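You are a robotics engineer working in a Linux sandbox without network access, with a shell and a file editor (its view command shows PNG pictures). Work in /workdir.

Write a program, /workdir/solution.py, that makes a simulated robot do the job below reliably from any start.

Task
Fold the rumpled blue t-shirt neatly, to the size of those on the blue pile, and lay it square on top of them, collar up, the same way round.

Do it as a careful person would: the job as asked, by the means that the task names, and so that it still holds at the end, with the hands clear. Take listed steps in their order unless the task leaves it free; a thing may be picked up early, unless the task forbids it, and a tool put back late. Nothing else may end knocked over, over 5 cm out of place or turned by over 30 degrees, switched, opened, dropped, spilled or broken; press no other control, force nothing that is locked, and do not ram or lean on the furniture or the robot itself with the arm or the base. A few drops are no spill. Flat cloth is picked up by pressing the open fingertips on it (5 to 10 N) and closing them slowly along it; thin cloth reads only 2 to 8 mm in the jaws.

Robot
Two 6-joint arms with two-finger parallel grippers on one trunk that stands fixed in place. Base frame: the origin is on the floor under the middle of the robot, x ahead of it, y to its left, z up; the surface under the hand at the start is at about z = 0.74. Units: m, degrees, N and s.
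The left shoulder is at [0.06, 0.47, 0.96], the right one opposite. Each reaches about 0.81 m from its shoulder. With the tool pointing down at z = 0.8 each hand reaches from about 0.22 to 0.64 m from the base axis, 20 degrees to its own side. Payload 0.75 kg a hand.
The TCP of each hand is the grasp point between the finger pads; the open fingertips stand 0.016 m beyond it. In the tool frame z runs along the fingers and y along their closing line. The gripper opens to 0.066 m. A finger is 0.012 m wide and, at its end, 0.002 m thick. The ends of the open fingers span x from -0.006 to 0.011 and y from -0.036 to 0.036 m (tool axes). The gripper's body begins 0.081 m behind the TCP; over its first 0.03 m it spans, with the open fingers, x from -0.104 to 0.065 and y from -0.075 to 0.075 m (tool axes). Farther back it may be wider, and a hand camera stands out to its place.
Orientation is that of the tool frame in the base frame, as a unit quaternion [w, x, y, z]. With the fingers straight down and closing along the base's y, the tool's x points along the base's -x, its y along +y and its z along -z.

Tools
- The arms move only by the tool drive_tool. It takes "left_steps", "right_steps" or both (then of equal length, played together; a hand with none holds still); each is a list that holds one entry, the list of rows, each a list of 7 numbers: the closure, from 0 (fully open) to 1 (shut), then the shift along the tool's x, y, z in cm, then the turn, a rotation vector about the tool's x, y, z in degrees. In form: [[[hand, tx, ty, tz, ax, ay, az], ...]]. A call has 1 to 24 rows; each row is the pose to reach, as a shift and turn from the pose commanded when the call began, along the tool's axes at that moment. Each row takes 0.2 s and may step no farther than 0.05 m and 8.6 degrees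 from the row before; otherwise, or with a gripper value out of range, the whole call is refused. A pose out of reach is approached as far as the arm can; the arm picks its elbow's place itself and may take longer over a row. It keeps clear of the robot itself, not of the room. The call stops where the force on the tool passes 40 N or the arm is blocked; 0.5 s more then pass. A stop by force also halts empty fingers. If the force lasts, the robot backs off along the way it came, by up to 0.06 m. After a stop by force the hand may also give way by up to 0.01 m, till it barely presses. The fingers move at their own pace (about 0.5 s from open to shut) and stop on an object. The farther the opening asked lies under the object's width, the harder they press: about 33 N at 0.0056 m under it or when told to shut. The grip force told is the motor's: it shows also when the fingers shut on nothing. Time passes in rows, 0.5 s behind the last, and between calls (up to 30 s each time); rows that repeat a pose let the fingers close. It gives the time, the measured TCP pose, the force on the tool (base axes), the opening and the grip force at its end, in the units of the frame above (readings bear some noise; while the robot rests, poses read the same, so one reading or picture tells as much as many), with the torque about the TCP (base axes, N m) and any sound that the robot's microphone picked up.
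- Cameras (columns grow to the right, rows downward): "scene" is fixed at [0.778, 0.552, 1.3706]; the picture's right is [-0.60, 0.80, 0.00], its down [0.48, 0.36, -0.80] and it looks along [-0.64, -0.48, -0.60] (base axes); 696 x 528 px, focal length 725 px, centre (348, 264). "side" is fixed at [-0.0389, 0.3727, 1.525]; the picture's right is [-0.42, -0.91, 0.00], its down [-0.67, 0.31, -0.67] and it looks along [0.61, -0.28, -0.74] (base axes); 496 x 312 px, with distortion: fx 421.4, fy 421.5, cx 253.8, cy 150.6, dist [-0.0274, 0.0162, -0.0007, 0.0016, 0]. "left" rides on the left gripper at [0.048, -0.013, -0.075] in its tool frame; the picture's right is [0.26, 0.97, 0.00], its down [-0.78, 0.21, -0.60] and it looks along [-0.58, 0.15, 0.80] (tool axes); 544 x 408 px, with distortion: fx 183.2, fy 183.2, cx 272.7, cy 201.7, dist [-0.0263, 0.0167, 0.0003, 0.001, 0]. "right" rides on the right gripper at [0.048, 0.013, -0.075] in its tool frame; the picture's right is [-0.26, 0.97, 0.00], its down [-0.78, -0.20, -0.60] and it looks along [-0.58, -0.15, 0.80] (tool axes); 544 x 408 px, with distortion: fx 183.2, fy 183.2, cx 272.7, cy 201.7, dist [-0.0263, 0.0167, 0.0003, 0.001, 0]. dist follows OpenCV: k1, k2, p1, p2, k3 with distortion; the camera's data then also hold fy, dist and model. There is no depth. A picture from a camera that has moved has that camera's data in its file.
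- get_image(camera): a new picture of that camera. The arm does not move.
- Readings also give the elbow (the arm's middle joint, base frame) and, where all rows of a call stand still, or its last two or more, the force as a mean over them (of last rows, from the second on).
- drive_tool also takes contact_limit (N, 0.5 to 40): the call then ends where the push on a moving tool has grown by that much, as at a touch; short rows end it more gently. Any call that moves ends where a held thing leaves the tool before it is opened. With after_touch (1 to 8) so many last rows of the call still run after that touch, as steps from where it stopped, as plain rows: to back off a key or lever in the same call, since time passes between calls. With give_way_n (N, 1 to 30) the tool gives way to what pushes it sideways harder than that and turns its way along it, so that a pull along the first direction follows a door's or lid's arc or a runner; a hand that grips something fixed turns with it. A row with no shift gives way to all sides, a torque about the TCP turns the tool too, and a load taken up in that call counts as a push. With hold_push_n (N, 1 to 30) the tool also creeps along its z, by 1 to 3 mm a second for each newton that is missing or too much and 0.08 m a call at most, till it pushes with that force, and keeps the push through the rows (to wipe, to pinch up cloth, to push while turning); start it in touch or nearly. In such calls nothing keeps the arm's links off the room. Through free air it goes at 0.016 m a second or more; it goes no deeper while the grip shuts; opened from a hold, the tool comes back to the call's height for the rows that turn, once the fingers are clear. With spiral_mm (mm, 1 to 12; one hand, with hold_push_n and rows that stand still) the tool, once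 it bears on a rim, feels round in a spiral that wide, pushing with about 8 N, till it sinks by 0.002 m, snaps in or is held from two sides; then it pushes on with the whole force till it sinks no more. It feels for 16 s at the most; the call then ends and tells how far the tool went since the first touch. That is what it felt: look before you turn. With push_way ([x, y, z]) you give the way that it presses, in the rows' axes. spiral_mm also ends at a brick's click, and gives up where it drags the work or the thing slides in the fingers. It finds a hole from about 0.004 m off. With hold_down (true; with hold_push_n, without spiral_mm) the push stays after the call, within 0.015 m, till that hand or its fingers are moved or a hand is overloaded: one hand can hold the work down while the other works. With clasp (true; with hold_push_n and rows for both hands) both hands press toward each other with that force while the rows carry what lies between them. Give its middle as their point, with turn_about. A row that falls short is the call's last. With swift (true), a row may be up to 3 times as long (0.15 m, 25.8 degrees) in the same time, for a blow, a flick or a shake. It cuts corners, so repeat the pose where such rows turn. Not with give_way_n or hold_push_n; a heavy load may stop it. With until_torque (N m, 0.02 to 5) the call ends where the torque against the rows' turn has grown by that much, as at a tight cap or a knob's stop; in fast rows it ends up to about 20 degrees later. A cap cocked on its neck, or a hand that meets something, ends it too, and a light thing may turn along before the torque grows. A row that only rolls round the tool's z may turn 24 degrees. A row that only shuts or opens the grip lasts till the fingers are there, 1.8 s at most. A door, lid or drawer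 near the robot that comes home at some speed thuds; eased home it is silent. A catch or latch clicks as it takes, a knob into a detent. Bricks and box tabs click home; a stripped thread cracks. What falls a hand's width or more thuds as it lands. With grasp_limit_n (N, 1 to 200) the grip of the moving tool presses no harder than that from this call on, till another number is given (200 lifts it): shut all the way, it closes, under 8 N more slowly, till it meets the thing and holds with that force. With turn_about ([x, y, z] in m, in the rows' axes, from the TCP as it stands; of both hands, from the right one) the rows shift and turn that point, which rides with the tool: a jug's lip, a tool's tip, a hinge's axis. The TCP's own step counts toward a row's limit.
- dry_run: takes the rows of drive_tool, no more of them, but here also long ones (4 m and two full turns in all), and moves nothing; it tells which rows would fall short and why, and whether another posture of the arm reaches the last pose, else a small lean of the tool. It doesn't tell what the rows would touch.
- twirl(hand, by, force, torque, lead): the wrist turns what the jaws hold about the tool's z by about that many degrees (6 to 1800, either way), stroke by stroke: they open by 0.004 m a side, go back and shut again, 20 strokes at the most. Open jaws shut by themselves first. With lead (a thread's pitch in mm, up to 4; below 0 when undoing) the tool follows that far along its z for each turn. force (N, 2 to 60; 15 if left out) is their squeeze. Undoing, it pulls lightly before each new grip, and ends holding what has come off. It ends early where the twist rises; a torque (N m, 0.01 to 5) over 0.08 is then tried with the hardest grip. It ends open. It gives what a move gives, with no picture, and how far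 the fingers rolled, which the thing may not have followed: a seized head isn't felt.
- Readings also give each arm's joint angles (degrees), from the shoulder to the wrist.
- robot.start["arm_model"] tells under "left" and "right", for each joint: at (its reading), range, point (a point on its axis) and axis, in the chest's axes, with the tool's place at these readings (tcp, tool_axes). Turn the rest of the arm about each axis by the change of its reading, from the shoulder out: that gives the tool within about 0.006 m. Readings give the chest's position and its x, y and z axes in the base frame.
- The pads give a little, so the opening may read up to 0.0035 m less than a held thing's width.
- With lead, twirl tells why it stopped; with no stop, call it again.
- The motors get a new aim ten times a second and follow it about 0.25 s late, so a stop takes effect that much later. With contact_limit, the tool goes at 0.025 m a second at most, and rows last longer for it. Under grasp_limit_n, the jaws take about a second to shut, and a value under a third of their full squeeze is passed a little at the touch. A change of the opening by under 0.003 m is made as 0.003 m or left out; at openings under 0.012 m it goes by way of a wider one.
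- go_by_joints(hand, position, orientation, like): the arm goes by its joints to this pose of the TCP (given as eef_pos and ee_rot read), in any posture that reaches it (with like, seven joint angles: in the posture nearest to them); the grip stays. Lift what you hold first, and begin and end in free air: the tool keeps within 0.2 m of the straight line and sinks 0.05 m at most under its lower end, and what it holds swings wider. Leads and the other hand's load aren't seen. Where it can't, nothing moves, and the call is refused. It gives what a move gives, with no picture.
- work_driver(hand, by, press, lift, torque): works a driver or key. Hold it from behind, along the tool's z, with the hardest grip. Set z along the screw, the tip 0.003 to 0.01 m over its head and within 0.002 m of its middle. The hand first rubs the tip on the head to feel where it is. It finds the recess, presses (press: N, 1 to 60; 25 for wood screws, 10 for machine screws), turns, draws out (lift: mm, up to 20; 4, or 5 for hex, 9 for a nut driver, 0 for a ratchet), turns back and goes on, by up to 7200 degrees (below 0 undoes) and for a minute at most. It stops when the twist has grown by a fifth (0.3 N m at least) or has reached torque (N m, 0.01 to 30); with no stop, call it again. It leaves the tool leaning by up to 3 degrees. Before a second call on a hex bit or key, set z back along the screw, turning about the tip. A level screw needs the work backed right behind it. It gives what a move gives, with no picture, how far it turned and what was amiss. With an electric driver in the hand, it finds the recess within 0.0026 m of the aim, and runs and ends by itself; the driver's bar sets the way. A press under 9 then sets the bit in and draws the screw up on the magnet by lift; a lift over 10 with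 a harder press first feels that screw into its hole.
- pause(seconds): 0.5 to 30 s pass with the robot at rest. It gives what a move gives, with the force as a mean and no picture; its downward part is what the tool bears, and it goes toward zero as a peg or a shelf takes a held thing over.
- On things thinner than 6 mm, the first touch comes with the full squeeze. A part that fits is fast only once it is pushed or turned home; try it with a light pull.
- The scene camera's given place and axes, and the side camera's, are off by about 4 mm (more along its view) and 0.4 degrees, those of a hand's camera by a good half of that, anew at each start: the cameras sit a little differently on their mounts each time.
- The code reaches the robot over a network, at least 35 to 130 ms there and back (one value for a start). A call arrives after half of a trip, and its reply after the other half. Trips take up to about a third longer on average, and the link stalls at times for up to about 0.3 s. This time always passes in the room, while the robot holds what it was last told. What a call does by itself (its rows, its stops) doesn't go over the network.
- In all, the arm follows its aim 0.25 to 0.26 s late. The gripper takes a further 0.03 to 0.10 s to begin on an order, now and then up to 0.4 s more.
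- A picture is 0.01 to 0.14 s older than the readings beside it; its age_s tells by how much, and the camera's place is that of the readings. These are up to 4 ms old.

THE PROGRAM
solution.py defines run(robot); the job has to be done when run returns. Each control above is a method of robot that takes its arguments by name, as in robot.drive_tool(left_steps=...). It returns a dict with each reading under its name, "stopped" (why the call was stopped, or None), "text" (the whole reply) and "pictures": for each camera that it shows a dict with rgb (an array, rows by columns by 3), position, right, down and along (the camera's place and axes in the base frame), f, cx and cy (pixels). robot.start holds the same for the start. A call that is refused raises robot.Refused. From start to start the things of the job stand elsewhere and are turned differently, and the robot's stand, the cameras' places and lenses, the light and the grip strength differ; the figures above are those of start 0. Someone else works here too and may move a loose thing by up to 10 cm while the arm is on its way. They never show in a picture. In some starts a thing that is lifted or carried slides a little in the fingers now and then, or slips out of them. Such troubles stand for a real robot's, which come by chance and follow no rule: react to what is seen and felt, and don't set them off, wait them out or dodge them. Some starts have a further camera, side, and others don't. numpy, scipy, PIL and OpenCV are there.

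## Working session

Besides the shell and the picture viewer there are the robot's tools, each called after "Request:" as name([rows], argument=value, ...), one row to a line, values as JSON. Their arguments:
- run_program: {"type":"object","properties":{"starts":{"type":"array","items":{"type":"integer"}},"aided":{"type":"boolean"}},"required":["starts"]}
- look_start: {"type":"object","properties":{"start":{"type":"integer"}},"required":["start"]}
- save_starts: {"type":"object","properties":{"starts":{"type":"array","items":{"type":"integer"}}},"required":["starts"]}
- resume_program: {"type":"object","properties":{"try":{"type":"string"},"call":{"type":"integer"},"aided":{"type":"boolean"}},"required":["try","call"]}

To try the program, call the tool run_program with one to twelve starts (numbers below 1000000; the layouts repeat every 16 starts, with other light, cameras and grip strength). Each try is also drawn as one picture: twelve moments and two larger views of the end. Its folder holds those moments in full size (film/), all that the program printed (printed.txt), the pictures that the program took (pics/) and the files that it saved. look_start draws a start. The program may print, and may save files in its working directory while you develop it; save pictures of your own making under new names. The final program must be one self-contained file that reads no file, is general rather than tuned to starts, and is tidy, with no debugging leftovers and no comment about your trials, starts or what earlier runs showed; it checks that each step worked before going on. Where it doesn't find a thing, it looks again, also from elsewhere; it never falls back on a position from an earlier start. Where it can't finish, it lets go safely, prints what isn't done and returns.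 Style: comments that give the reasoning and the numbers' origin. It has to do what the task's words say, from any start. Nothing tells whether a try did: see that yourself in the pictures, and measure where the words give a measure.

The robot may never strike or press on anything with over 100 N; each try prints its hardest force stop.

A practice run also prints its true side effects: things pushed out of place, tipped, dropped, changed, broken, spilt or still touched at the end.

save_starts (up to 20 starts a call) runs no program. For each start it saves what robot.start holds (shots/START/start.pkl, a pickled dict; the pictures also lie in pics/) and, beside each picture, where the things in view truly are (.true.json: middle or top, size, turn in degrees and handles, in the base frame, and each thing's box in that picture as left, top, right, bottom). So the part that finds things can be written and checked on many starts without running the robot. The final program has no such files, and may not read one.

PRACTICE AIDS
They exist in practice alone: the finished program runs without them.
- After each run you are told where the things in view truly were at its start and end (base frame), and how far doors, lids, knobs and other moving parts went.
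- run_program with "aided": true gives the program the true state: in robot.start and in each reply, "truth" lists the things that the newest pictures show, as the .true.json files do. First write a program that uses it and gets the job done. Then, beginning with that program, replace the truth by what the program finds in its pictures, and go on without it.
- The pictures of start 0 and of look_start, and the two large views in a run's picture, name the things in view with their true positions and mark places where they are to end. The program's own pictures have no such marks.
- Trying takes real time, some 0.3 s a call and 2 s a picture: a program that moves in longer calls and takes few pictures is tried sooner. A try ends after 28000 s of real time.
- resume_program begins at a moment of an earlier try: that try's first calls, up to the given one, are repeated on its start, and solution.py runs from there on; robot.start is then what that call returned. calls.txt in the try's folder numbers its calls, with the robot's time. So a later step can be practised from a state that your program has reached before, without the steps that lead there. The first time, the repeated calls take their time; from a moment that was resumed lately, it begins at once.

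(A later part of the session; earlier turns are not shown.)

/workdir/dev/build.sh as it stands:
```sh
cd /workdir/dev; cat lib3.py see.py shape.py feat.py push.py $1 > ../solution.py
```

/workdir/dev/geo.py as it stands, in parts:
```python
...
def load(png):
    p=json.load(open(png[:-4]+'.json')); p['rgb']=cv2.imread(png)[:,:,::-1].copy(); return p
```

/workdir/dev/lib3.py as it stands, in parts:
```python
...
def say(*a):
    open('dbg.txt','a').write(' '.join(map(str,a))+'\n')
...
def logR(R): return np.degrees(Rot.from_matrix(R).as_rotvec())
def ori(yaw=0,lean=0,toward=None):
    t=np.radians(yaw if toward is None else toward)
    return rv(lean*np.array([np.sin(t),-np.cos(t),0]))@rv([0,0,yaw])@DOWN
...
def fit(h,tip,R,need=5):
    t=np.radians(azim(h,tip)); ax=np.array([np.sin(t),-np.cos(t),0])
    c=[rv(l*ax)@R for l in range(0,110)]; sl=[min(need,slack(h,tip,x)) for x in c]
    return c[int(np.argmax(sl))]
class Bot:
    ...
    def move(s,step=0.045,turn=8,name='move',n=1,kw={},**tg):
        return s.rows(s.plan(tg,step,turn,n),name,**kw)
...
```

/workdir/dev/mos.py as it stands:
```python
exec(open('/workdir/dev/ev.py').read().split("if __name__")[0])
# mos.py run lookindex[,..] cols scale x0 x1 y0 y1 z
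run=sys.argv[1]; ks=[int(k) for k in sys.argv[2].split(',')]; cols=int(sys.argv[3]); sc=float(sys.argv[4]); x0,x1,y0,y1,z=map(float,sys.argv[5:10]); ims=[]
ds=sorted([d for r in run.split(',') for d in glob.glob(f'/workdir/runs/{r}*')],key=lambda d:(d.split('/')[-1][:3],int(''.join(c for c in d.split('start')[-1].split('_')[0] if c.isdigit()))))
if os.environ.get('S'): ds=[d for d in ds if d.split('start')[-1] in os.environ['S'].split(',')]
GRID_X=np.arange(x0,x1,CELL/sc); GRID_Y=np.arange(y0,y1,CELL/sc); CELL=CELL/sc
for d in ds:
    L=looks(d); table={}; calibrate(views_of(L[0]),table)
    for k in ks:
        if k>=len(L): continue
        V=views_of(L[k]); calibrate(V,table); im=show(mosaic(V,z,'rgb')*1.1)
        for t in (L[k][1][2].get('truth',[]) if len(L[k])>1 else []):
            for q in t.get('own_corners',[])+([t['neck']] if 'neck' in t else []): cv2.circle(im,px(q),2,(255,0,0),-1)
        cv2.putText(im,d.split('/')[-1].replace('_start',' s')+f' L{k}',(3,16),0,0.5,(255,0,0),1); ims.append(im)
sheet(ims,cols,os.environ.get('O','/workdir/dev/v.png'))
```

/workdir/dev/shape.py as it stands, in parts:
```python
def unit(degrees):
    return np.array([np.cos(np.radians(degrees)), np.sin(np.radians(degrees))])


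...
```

View /workdir/dev/v.png

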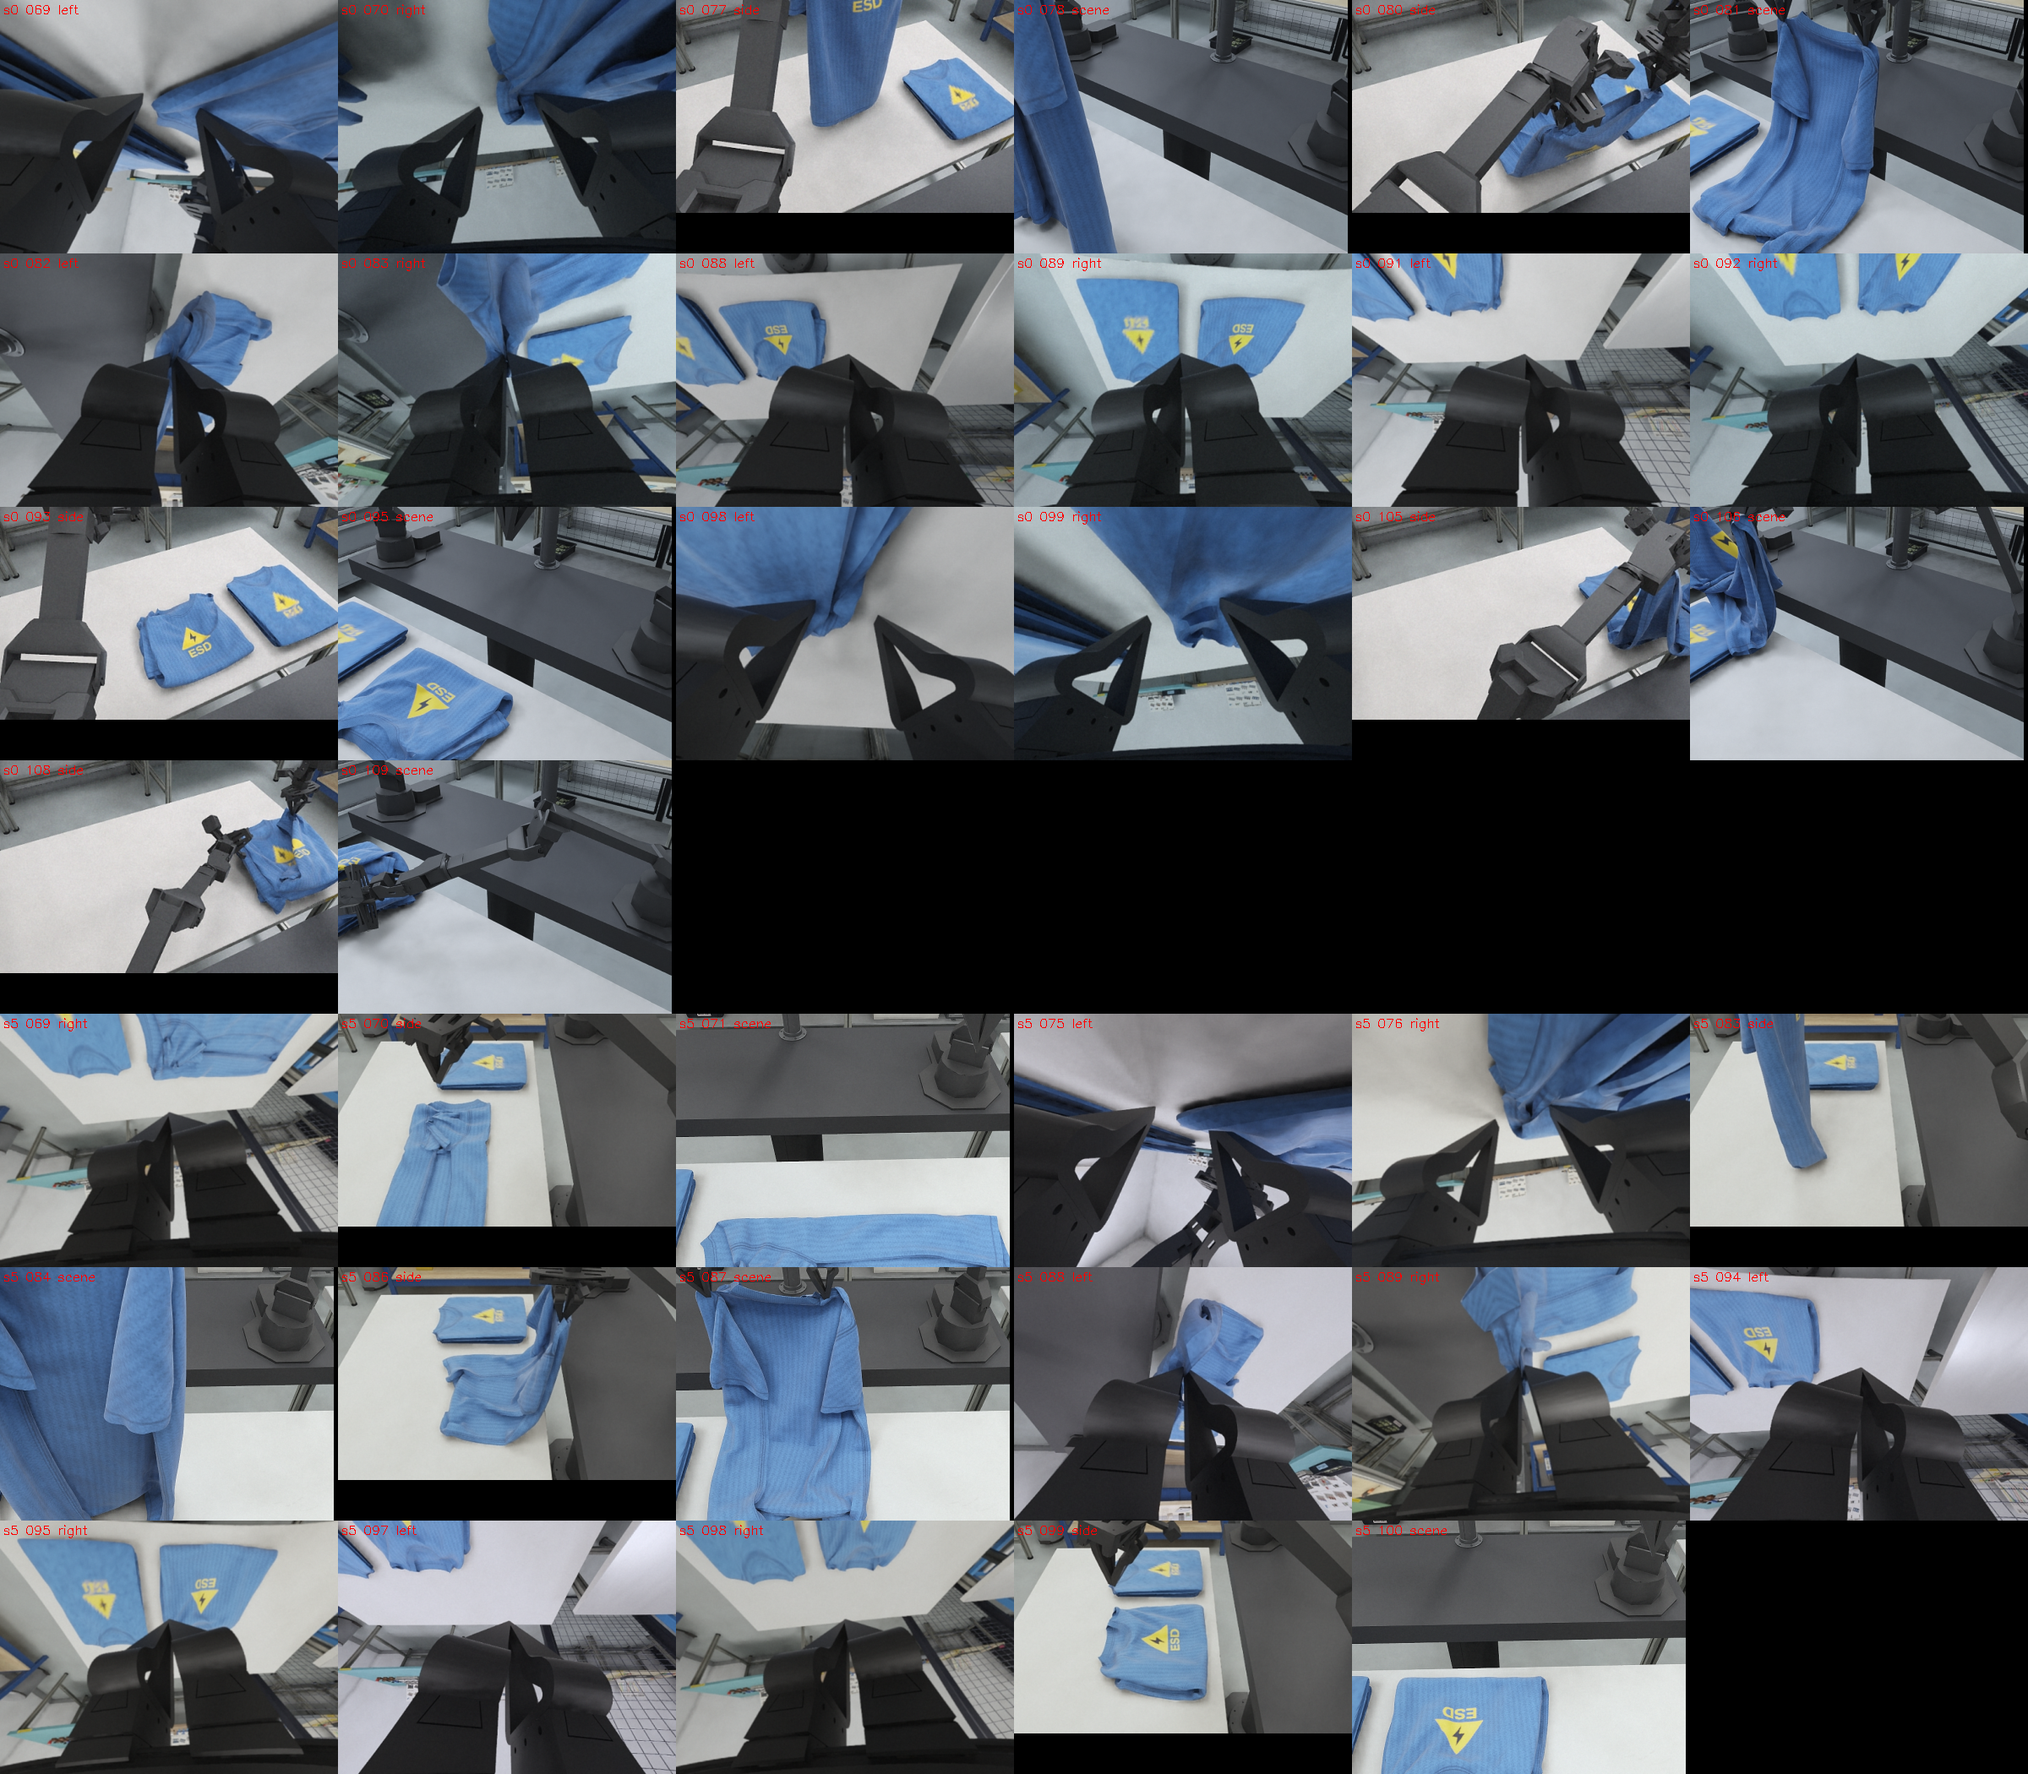

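```bash
cd /workdir; cat > dev/pz.py <<'E'
import sys,glob,pickle,numpy as np
from scipy.spatial.transform import Rotation as Rot
def tip(r,h):
    q=r[h+'_ee_rot']; R=Rot.from_quat([q[1],q[2],q[3],q[0]]).as_matrix(); return np.array(r[h+'_eef_pos'])+0.016*R[:,2]
for d in sorted(glob.glob(f'/workdir/runs/{sys.argv[1]}*'),key=lambda d:int(d.split('start')[-1])):
    L=pickle.load(open(d+'/log.pkl','rb')); o=[]
    for i,(n,name,r,c) in enumerate(L):
        if name=='shut':
            s=''
            for h in ('left','right'):
                p=tip(r,h)
                if p[2]<0.85: s+=f" {h[0]}{(p[2]-0.74)*1000:.0f}/{r[h+'_contact_force'][2]:.0f}N/{r[h+'_gripper_width']*1000:.1f}"
            o.append(s)
    print(d.split('/')[-1].ljust(12),' |'.join(o))
E
python dev/pz.py 007; python dev/pz.py 009; grep -B8 -A8 "shut t" runs/009_start7/dbg.txt | sed -n 20,45p
```

```text
007_start0    l3/9N/3.2 r2/11N/3.2 | l2/12N/7.9 r3/10N/3.1 | r3/9N/3.4 | l7/10N/5.3 r13/10N/2.9 | l3/10N/2.0 r12/9N/6.6
007_start2    l2/10N/8.3 r3/10N/6.1 | l2/11N/6.1 r3/9N/2.5 | l2/8N/1.4 r3/11N/2.5 | l2/12N/6.5 r3/11N/4.7 | r3/10N/3.2 | l4/12N/1.4 r8/10N/7.9 | l3/8N/2.9 r5/10N/2.2
007_start3    l3/9N/5.2 r1/10N/4.1 | l1/3N/25.5 r2/-0N/43.7 | l8/9N/2.2 r3/10N/7.0
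007_start4    l3/10N/6.6 r0/10N/4.8 | l2/10N/8.1 r0/11N/4.8 | l2/10N/7.0 r0/11N/4.8 | l1/11N/6.4 r-0/10N/5.5 | l28/3N/49.9 r1/6N/49.9
007_start5    l3/10N/6.8 r3/10N/3.2 | l2/12N/3.6 r3/10N/3.2 | l1/10N/2.9 r3/11N/2.9 | r3/10N/3.6 | l10/11N/2.5 r5/10N/4.3
007_start6    l3/9N/2.5 r-0/9N/5.3 | l2/12N/6.7 r0/8N/3.4 | r0/10N/3.6 | l35/3N/50.5 r7/4N/49.9
007_start7    l3/9N/6.2 r2/11N/2.2 | l3/10N/5.6 r2/9N/2.2 | l3/10N/7.4 r2/8N/2.2 | l2/12N/7.4 r3/11N/3.1 | l8/9N/7.3 r12/10N/4.8 | l6/10N/5.8 r14/11N/4.0
007_start8    l3/11N/6.8 r5/9N/5.6 | l3/10N/3.2 r5/10N/5.4 | l2/11N/3.2 r5/10N/3.4 | l11/11N/2.2 r7/11N/3.8 | l6/10N/2.5 r7/10N/7.0
007_start9    l3/4N/25.6 r0/1N/40.7
007_start11   l3/10N/2.5 r0/9N/6.0 | l2/9N/4.3 r2/11N/5.5 | r1/9N/3.0 | l34/8N/0.0 r4/9N/2.0
007_start14   l3/9N/3.5 r3/10N/5.7 | l2/11N/3.8 r2/9N/4.3 | r2/9N/3.8 | l23/3N/49.7 r10/10N/49.7
007_start15   l3/10N/4.9 r3/10N/3.5 | l2/12N/3.5 r2/9N/2.4 | r2/11N/3.8 | l9/10N/2.8 r9/11N/0.0
009_start0    l3/11N/6.2 r2/10N/4.4 | l3/11N/6.2 r2/10N/4.3 | l3/9N/6.1 r2/10N/4.2 | l4/11N/3.5 | l2/10N/2.9 r18/10N/2.1
009_start2    l2/11N/2.9 r3/10N/3.2 | l3/11N/1.8
009_start3    l3/10N/5.2 r1/11N/2.6 | l3/9N/2.2 | l6/11N/1.9 r11/10N/3.3
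009_start4    l3/10N/6.8 r0/10N/5.5 | l2/11N/7.9 r0/9N/5.5 | l2/10N/7.0 r0/10N/5.3 | l22/10N/0.0 | l3/9N/3.5 r2/9N/4.4
009_start5    l3/11N/7.2 r3/10N/6.8 | l3/12N/3.6 r3/8N/6.8 | l18/10N/0.0 | l3/10N/4.0 r5/10N/4.3
009_start6    l3/10N/3.2 r0/9N/2.2 | l21/7N/0.0 | l4/11N/3.3 r1/10N/2.9
009_start7    l3/10N/2.9 r2/10N/5.2 | l21/8N/0.0 | l3/10N/3.7 r5/11N/3.1
009_start8    l3/10N/7.0 r5/10N/5.0 | l3/13N/2.9 r5/9N/5.0 | l19/8N/0.0 | l4/11N/3.8 r9/9N/4.0
009_start9    l3/10N/7.7 r1/9N/6.7 | l3/11N/6.5 r1/10N/6.7 | l3/10N/8.5 r1/10N/6.7 | l22/9N/0.0 | l4/10N/3.2 r2/9N/4.1
009_start11   l3/10N/6.5 r0/10N/5.5 | l4/10N/3.0 r0/10N/5.5 | l16/8N/0.0 | l4/10N/3.0 r-1/10N/2.2
009_start14   l3/11N/3.8 r2/10N/6.2 | l23/8N/0.0 | l3/10N/3.5 r10/10N/3.5
009_start15   l3/11N/4.9 r4/10N/6.6 | l4/11N/7.3 | l1/10N/3.5 r13/10N/3.2
[22 over t=36.5 real=594] 
    l [0.498 0.639 0.776] off [ 4. -1. -4.] F[-2. -2.  3.] w0.0499 
    r [ 0.447 -0.142  1.19 ] off [-3. -2. 10.] F[-8. -8. -9.] w0.0 
[23 down t=37.5 real=600] 
    l [0.502 0.643 0.76 ] off [13.  1. 11.] F[-0. -4. 22.] w0.0499 
    r [ 0.447 -0.143  1.19 ] off [-3. -3. 10.] F[-8. -8. -9.] w0.0 
   pic 24 ('left',) [[0.227, 0.612, 0.624], [0.45, 0.625, 0.763], [0.42, 0.072, 0.764], [0.22, 0.139, 0.496]] [0.336, -0.004, 0.742] 0.53 0.781 {}
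[25 shut t=39.9 real=624] 
    l [0.499 0.642 0.761] off [10.  0. 11.] F[ 3. -1.  8.] w0.0 
    r [ 0.448 -0.143  1.19 ] off [-2. -3. 10.] F[-8. -7. -7.] w0.0 
[26 move t=44.2 real=634] 
    l [0.502 0.324 1.078] off [2. 4. 9.] F[-16.   6. -11.] w0.0 
    r [ 0.448 -0.143  1.19 ] off [-2. -3. 10.] F[-5. -5. -5.] w0.0 
   pic 27 ('scene',) [[0.227, 0.612, 0.624], [0.45, 0.625, 0.763], [0.42, 0.072, 0.764], [0.22, 0.139, 0.496]] [0.336, -0.004, 0.742] 0.53 0.781 {}
[28 move t=48.4 real=641] 
    l [0.489 0.007 0.769] off [3. 7. 4.] F[-15.  18.   2.] w0.0 
--
   pinch {'right': ([0.492, 0.024, 0.74], 29), 'left': ([0.504, 0.349, 0.74], 0)}
[64 over t=112.4 real=747] 
    l [0.503 0.351 0.784] off [-1.  2.  4.] F[ 3. -0.  3.] w0.055 
    r [0.493 0.028 0.778] off [ 1.  5. -2.] F[3. 2. 3.] w0.055 
[65 down t=113.3 real=751] 
    l [0.503 0.35  0.745] off [-2.  4.  3.] F[-0.  0.  5.] w0.055 
    r [0.492 0.027 0.747] off [ 1.  8. -1.] F[3. 2. 3.] w0.055 
   pic 67 ('right', 'left') [[0.227, 0.612, 0.624], [0.45, 0.625, 0.763], [0.42, 0.072, 0.764], [0.22, 0.139, 0.496]] [0.336, -0.004, 0.742] 0.53 0.78 {}
[68 shut t=120.6 real=823] 
```

```bash
cd /workdir; S=0,2,5,6,7,8,11,14,15 python dev/mos.py 007 2 3 3.2 0.27 0.68 -0.22 0.2 0.755
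```

```text
(no output)
```

View /workdir/dev/v.png

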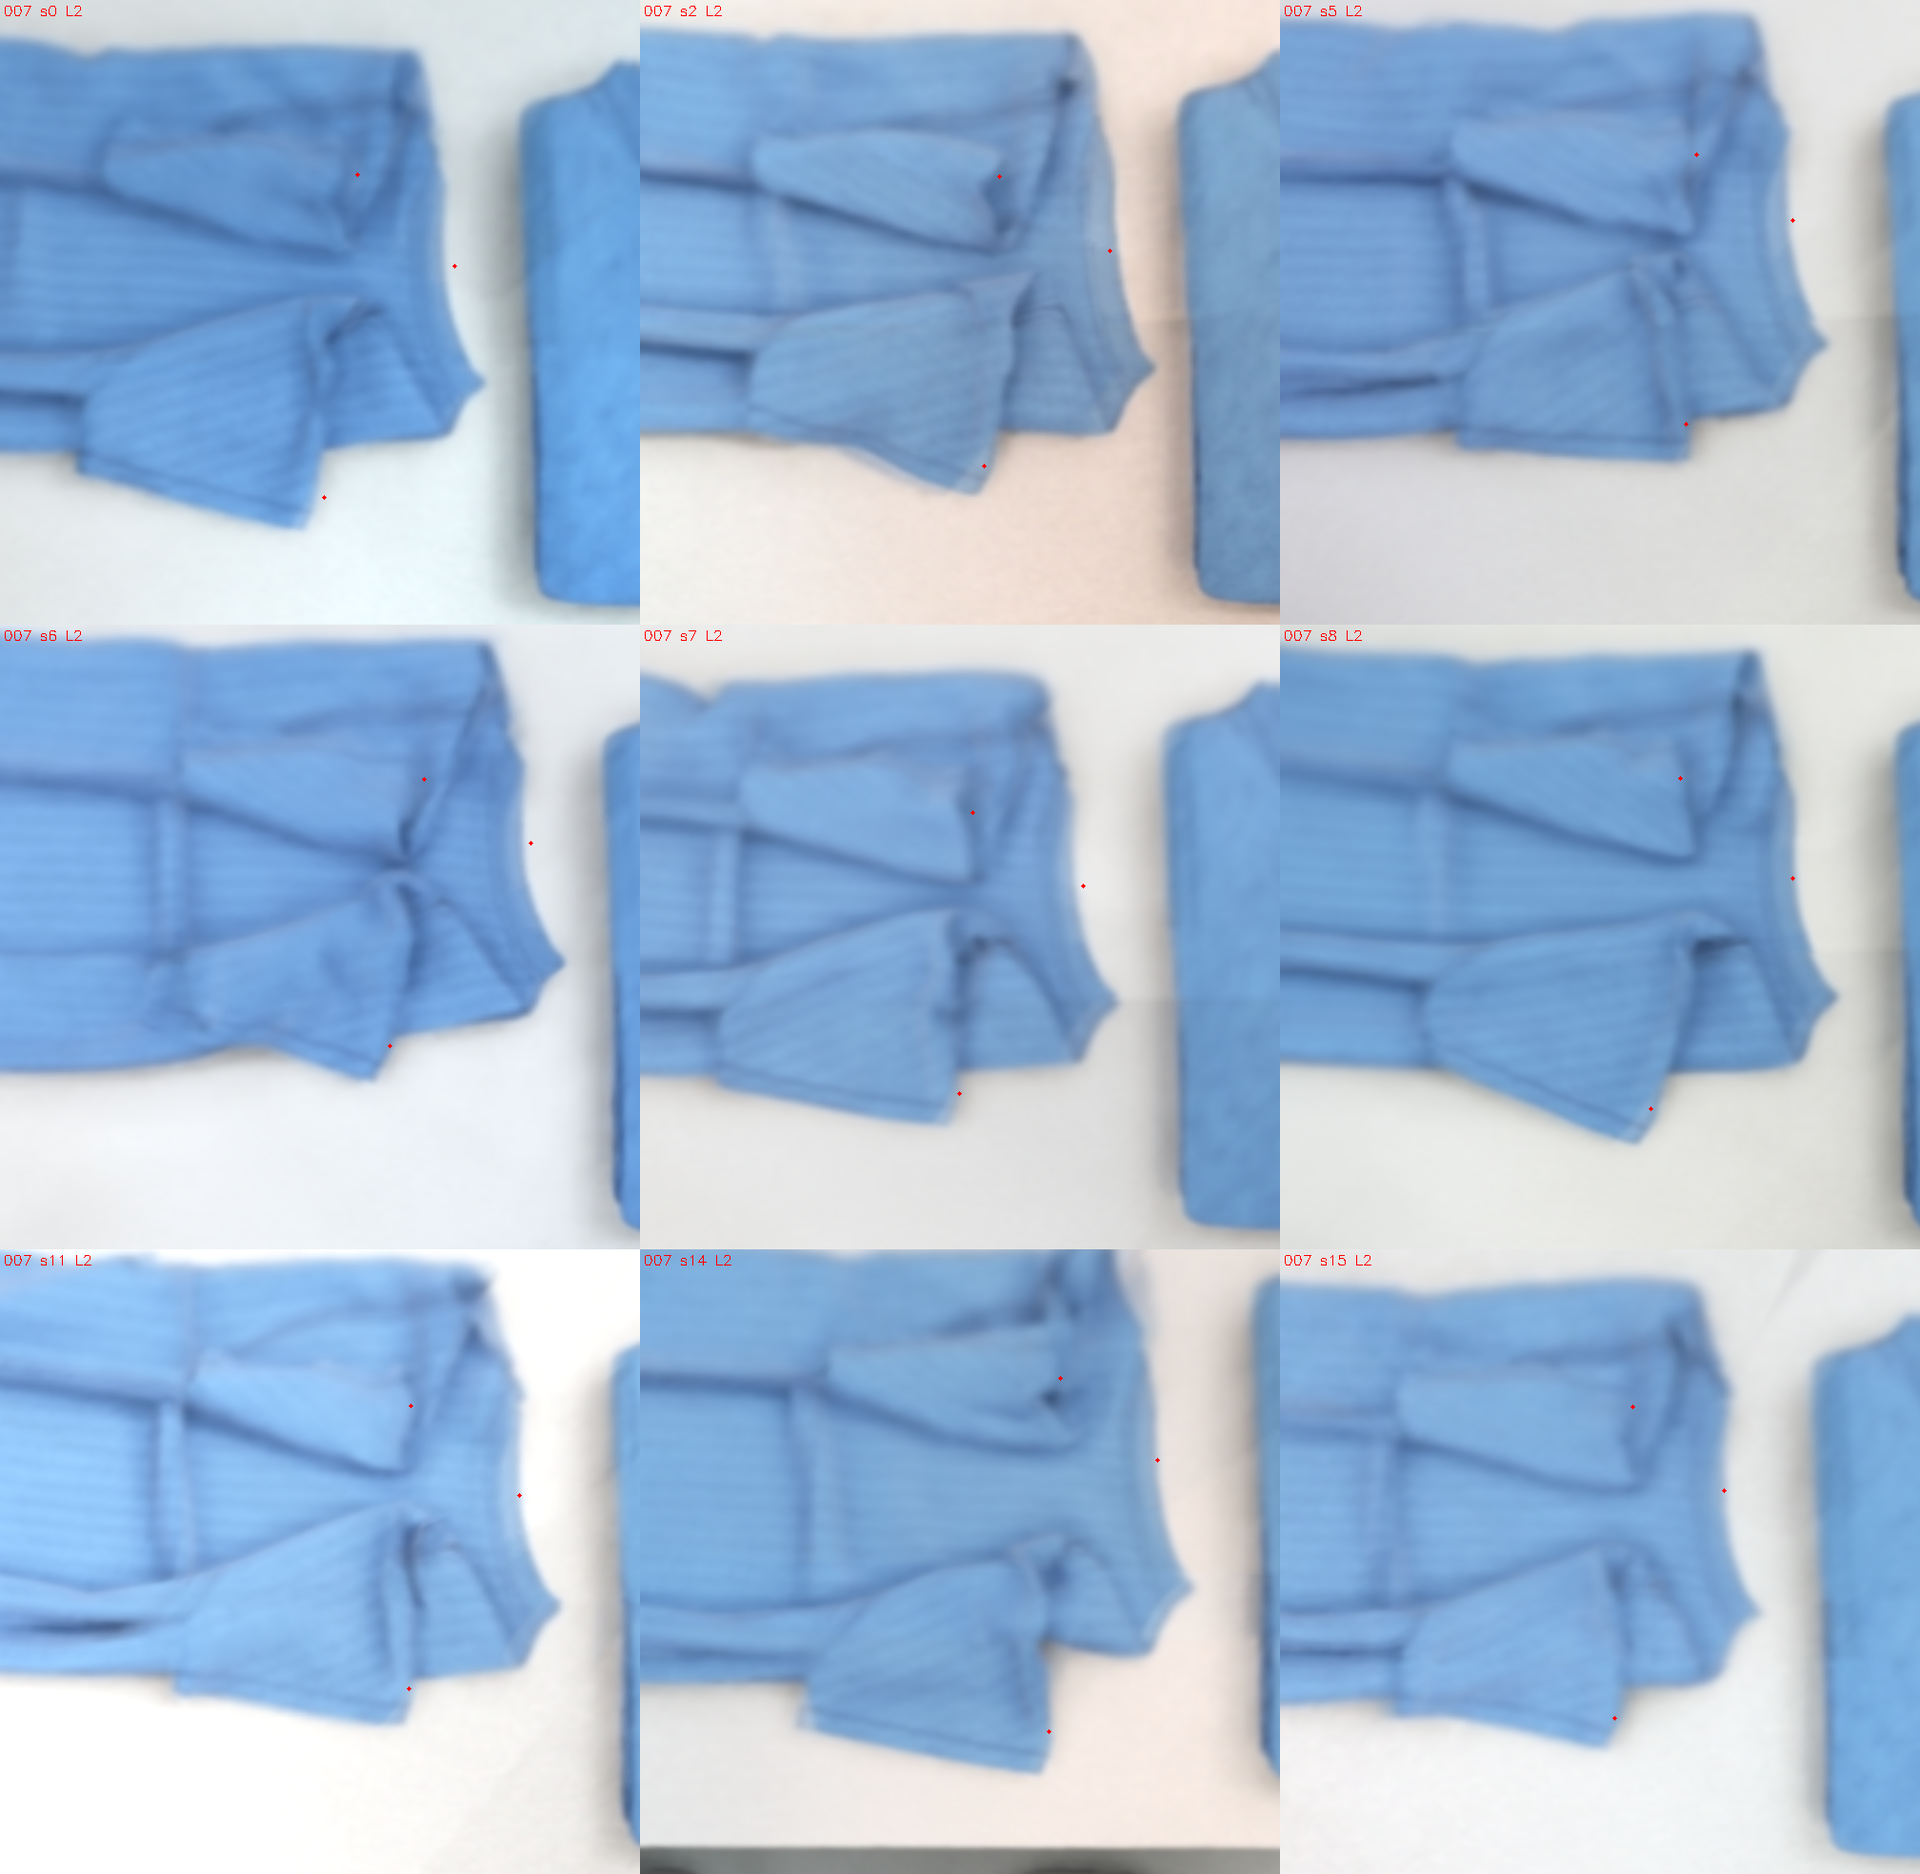

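```bash
cd /workdir; S=0,2,5 python dev/mos.py 007 4 3 2.2 0.24 0.72 -0.2 0.34 0.765; O=dev/v2.png S=3,7,8 python dev/mos.py 007 3 3 2.2 0.24 0.72 -0.2 0.34 0.765; python -c "
import cv2,numpy as np
a=cv2.imread('dev/v.png');b=cv2.imread('dev/v2.png');cv2.imwrite('dev/v.png',np.vstack([a,b]))"; which gcc g++ cc clang; python -c "import numba" ; python -c "import mujoco"
```

```text
which: no gcc in (/usr/local/sbin:/usr/local/bin:/usr/sbin:/usr/bin:/sbin:/bin)
which: no g++ in (/usr/local/sbin:/usr/local/bin:/usr/sbin:/usr/bin:/sbin:/bin)
which: no cc in (/usr/local/sbin:/usr/local/bin:/usr/sbin:/usr/bin:/sbin:/bin)
which: no clang in (/usr/local/sbin:/usr/local/bin:/usr/sbin:/usr/bin:/sbin:/bin)
Traceback (most recent call last):
  File "<string>", line 1, in <module>
    import numba
ModuleNotFoundError: No module named 'numba'
```

View /workdir/dev/v.png

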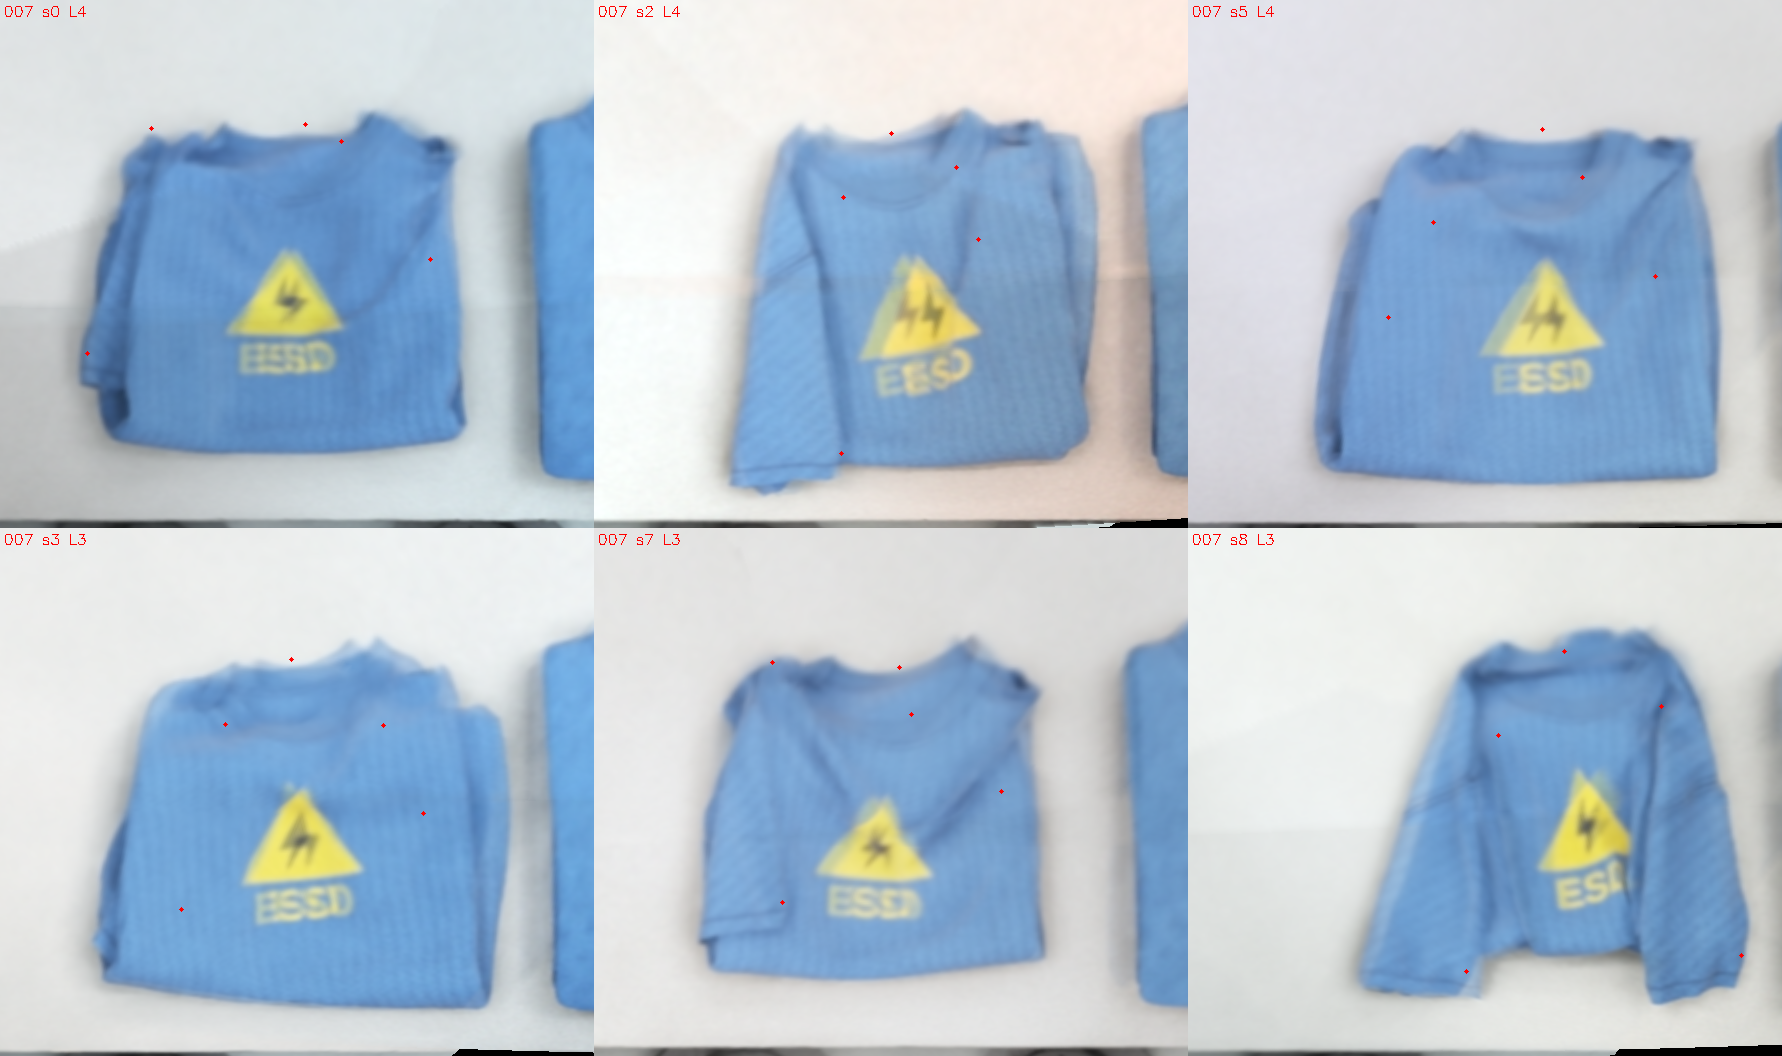

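```bash
cd /workdir; cat dev/mock.py; cat > dev/t1.py <<'E'


def dry(b, **tg):
    a = {}
    for h, v in tg.items():
        p0, R0 = b.cmd[h]
        a[h + '_steps'] = [[[g, *map(float, R0.T @ (np.array(p) - 0.016 * R[:, 2] - p0 + 0.016 * R0[:, 2]) * 100), *map(float, logR(R0.T @ R))] for p, R, g in v]]
    try:
        t = b.r.dry_run(**a)['text']
    except b.r.Refused as e:
        t = 'REFUSED ' + str(e)
    return t.replace('\n', ' ')[:330]


def run(robot):
    b = Bot(robot)
    for yr, yl in ((90, 90), (90, -90), (-90, -90), (-90, 90)):
        b.move(left=([0.42, 0.40, 0.98], ori(0), 0), right=([0.40, -0.06, 0.98], ori(0), 0))
        b.move(left=([0.42, 0.33, 0.92], ori(yl, 30, 0), 0), right=([0.40, 0.03, 0.92], ori(yr, 30, 0), 0))
        say('YAWS', yr, yl, b.last['left_joint angles'], b.last['right_joint angles'])
        for lean in (25, 40, 52):
            for x in (0.31, 0.34, 0.37) if (yr, yl) == (90, 90) else (0.37,):
                c = np.array([x + 0.034 * np.cos(np.radians(lean)), 0, 0.74 + 0.034 * np.sin(np.radians(lean))])
                say(lean, x, dry(b, left=[(c + [0, 0.29, 0], ori(yl, lean, 0), 0)], right=[(c + [0, 0.04, 0], ori(yr, lean, 0), 0)]))
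        up, left, c = unit(-65), unit(25), np.array([0.44, -0.27])
        for w, z in ((0.08, 1.31), (-0.17, 1.04), (0.0, 1.0), (0.11, 0.85)):
            tg = {}
            for h, u, y in (('left', -0.15, yl), ('right', 0.105, yr)):
                p = [*(c + u * up + w * left), z]
                tg[h] = (p, fit(h, p, ori(y + 25)), 0)
            b.move(**tg)
            say('   lay', w, z, b.last['left_joint angles'], b.last['right_joint angles'])
        b.move(left=([0.45, 0.1, 1.0], None), right=([0.5, -0.25, 1.0], None))
E
sh dev/build.sh t1.py
```

```text
import sys,pickle,json,os,numpy as np
from scipy.spatial.transform import Rotation as Rot
class Refused(Exception): pass
class M:
    Refused=Refused
    def __init__(s,n):
        s.start=pickle.load(open(f'/workdir/shots/{n}/start.pkl','rb')); s.st={k:v for k,v in s.start.items() if k!='pictures'}
        s.truth=[x for c in ('left','right','scene') for x in json.load(open(f'/workdir/shots/{n}/pics/000_{c}.true.json'))['things']]
        s.start['truth']=s.truth; s.t=0
    def rep(s): return dict(s.st,t=round(s.t,1),stopped=None,text='',truth=s.truth)
    def drive_tool(s,**k):
        for h in('left','right'):
            if h+'_steps' not in k: continue
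            rows=np.array(k[h+'_steps'][0]); assert len(rows)<=24
            q=s.st[h+'_ee_rot']; R=Rot.from_quat([*q[1:],q[0]]); f=3 if k.get('swift') else 1
            d=np.diff(np.vstack([np.zeros(3),rows[:,1:4]]),axis=0); assert np.linalg.norm(d,axis=1).max()<=5*f,('step',h,np.linalg.norm(d,axis=1).max())
            rs=Rot.from_rotvec(np.radians(np.vstack([np.zeros(3),rows[:,4:]]))); assert np.degrees((rs[:-1].inv()*rs[1:]).magnitude()).max()<=8.6*f,('turn',h)
            s.st[h+'_eef_pos']=list(np.array(s.st[h+'_eef_pos'])+R.apply(rows[-1,1:4]/100)); q=(R*rs[-1]).as_quat(); s.st[h+'_ee_rot']=[q[3],*q[:3]]
            s.st[h+'_gripper_width']=max(0.003,0.066*(1-rows[-1,0])); n=len(rows)
        s.t+=0.2*n+0.6; return s.rep()
    def go_by_joints(s,hand,position,orientation,**k):
        s.st[hand+'_eef_pos']=position; s.st[hand+'_ee_rot']=orientation; s.t+=2; return s.rep()
    def pause(s,seconds): s.t+=seconds; return s.rep()
    def get_image(s,camera):
        if camera not in s.start['pictures']: raise Refused()
        return dict(s.rep(),pictures={camera:s.start['pictures'][camera]})
EV={}
exec(open('/workdir/dev/ev.py').read().split("if __name__")[0],EV); exec(open('/workdir/dev/shape.py').read(),EV)
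def mockdata(L):
    table={}; out=[]
    for g in EV['looks'](f'/workdir/runs/005_start{L}')[:2]:
        V=EV['views_of'](g); EV['calibrate'](V,table); out.append(V)
    return table,out
def fake(c,a,w,l):
    x,y=np.meshgrid(EV['GRID_X'],EV['GRID_Y'],indexing='ij'); d=np.stack([x-c[0],y-c[1]],-1); u=d@EV['unit'](a); v=d@EV['unit'](a+90)
    return (np.abs(v)<w/2)&(u>-l/2)&(u<l/2-0.4*np.maximum(np.abs(v)-0.075,0))
os.makedirs('/tmp/mock',exist_ok=True); os.chdir('/tmp/mock')
for n in sys.argv[1:] or [0]:
    if os.path.exists('dbg.txt'): os.remove('dbg.txt')
    g={'MOCK':mockdata,'fake':fake}; exec(compile(open('/workdir/solution.py').read(),'solution.py','exec'),g); m=M(n); g['run'](m)
    print(n,'t',round(m.t,1)); print(''.join(l for l in open('dbg.txt') if '!!' in l),end='')
```

Request:
run_program(starts=[4], aided=true)

```text
start 4: the program ran to its end; ended at 65 s after 48 calls; force stops 0; side effects: none; picture: runs/010_start4/film.png
truly, at the start (base frame, m): blue t-shirt middle [0.484, 0.123, 0.758], its own corners (two of the hem, then the upper outer ends) [[0.448, 0.454, 0.742], [0.477, 0.442, 0.742], [0.54, -0.109, 0.741], [0.593, -0.087, 0.761]], the middle of its top edge [0.417, 0.063, 0.741], 31% lying open; folded blue t-shirt middle [0.462, -0.341, 0.769], turned -89.0 degrees; folded blue t-shirt middle [0.48, -0.348, 0.749], turned -91.0 degrees
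truly, at the end (base frame, m): blue t-shirt middle [0.484, 0.123, 0.758], its own corners (two of the hem, then the upper outer ends) [[0.448, 0.454, 0.742], [0.477, 0.442, 0.742], [0.54, -0.109, 0.741], [0.593, -0.087, 0.761]], the middle of its top edge [0.417, 0.063, 0.741], 31% lying open; folded blue t-shirt middle [0.462, -0.341, 0.769], turned -89.0 degrees; folded blue t-shirt middle [0.48, -0.348, 0.749], turned -91.0 degrees
```

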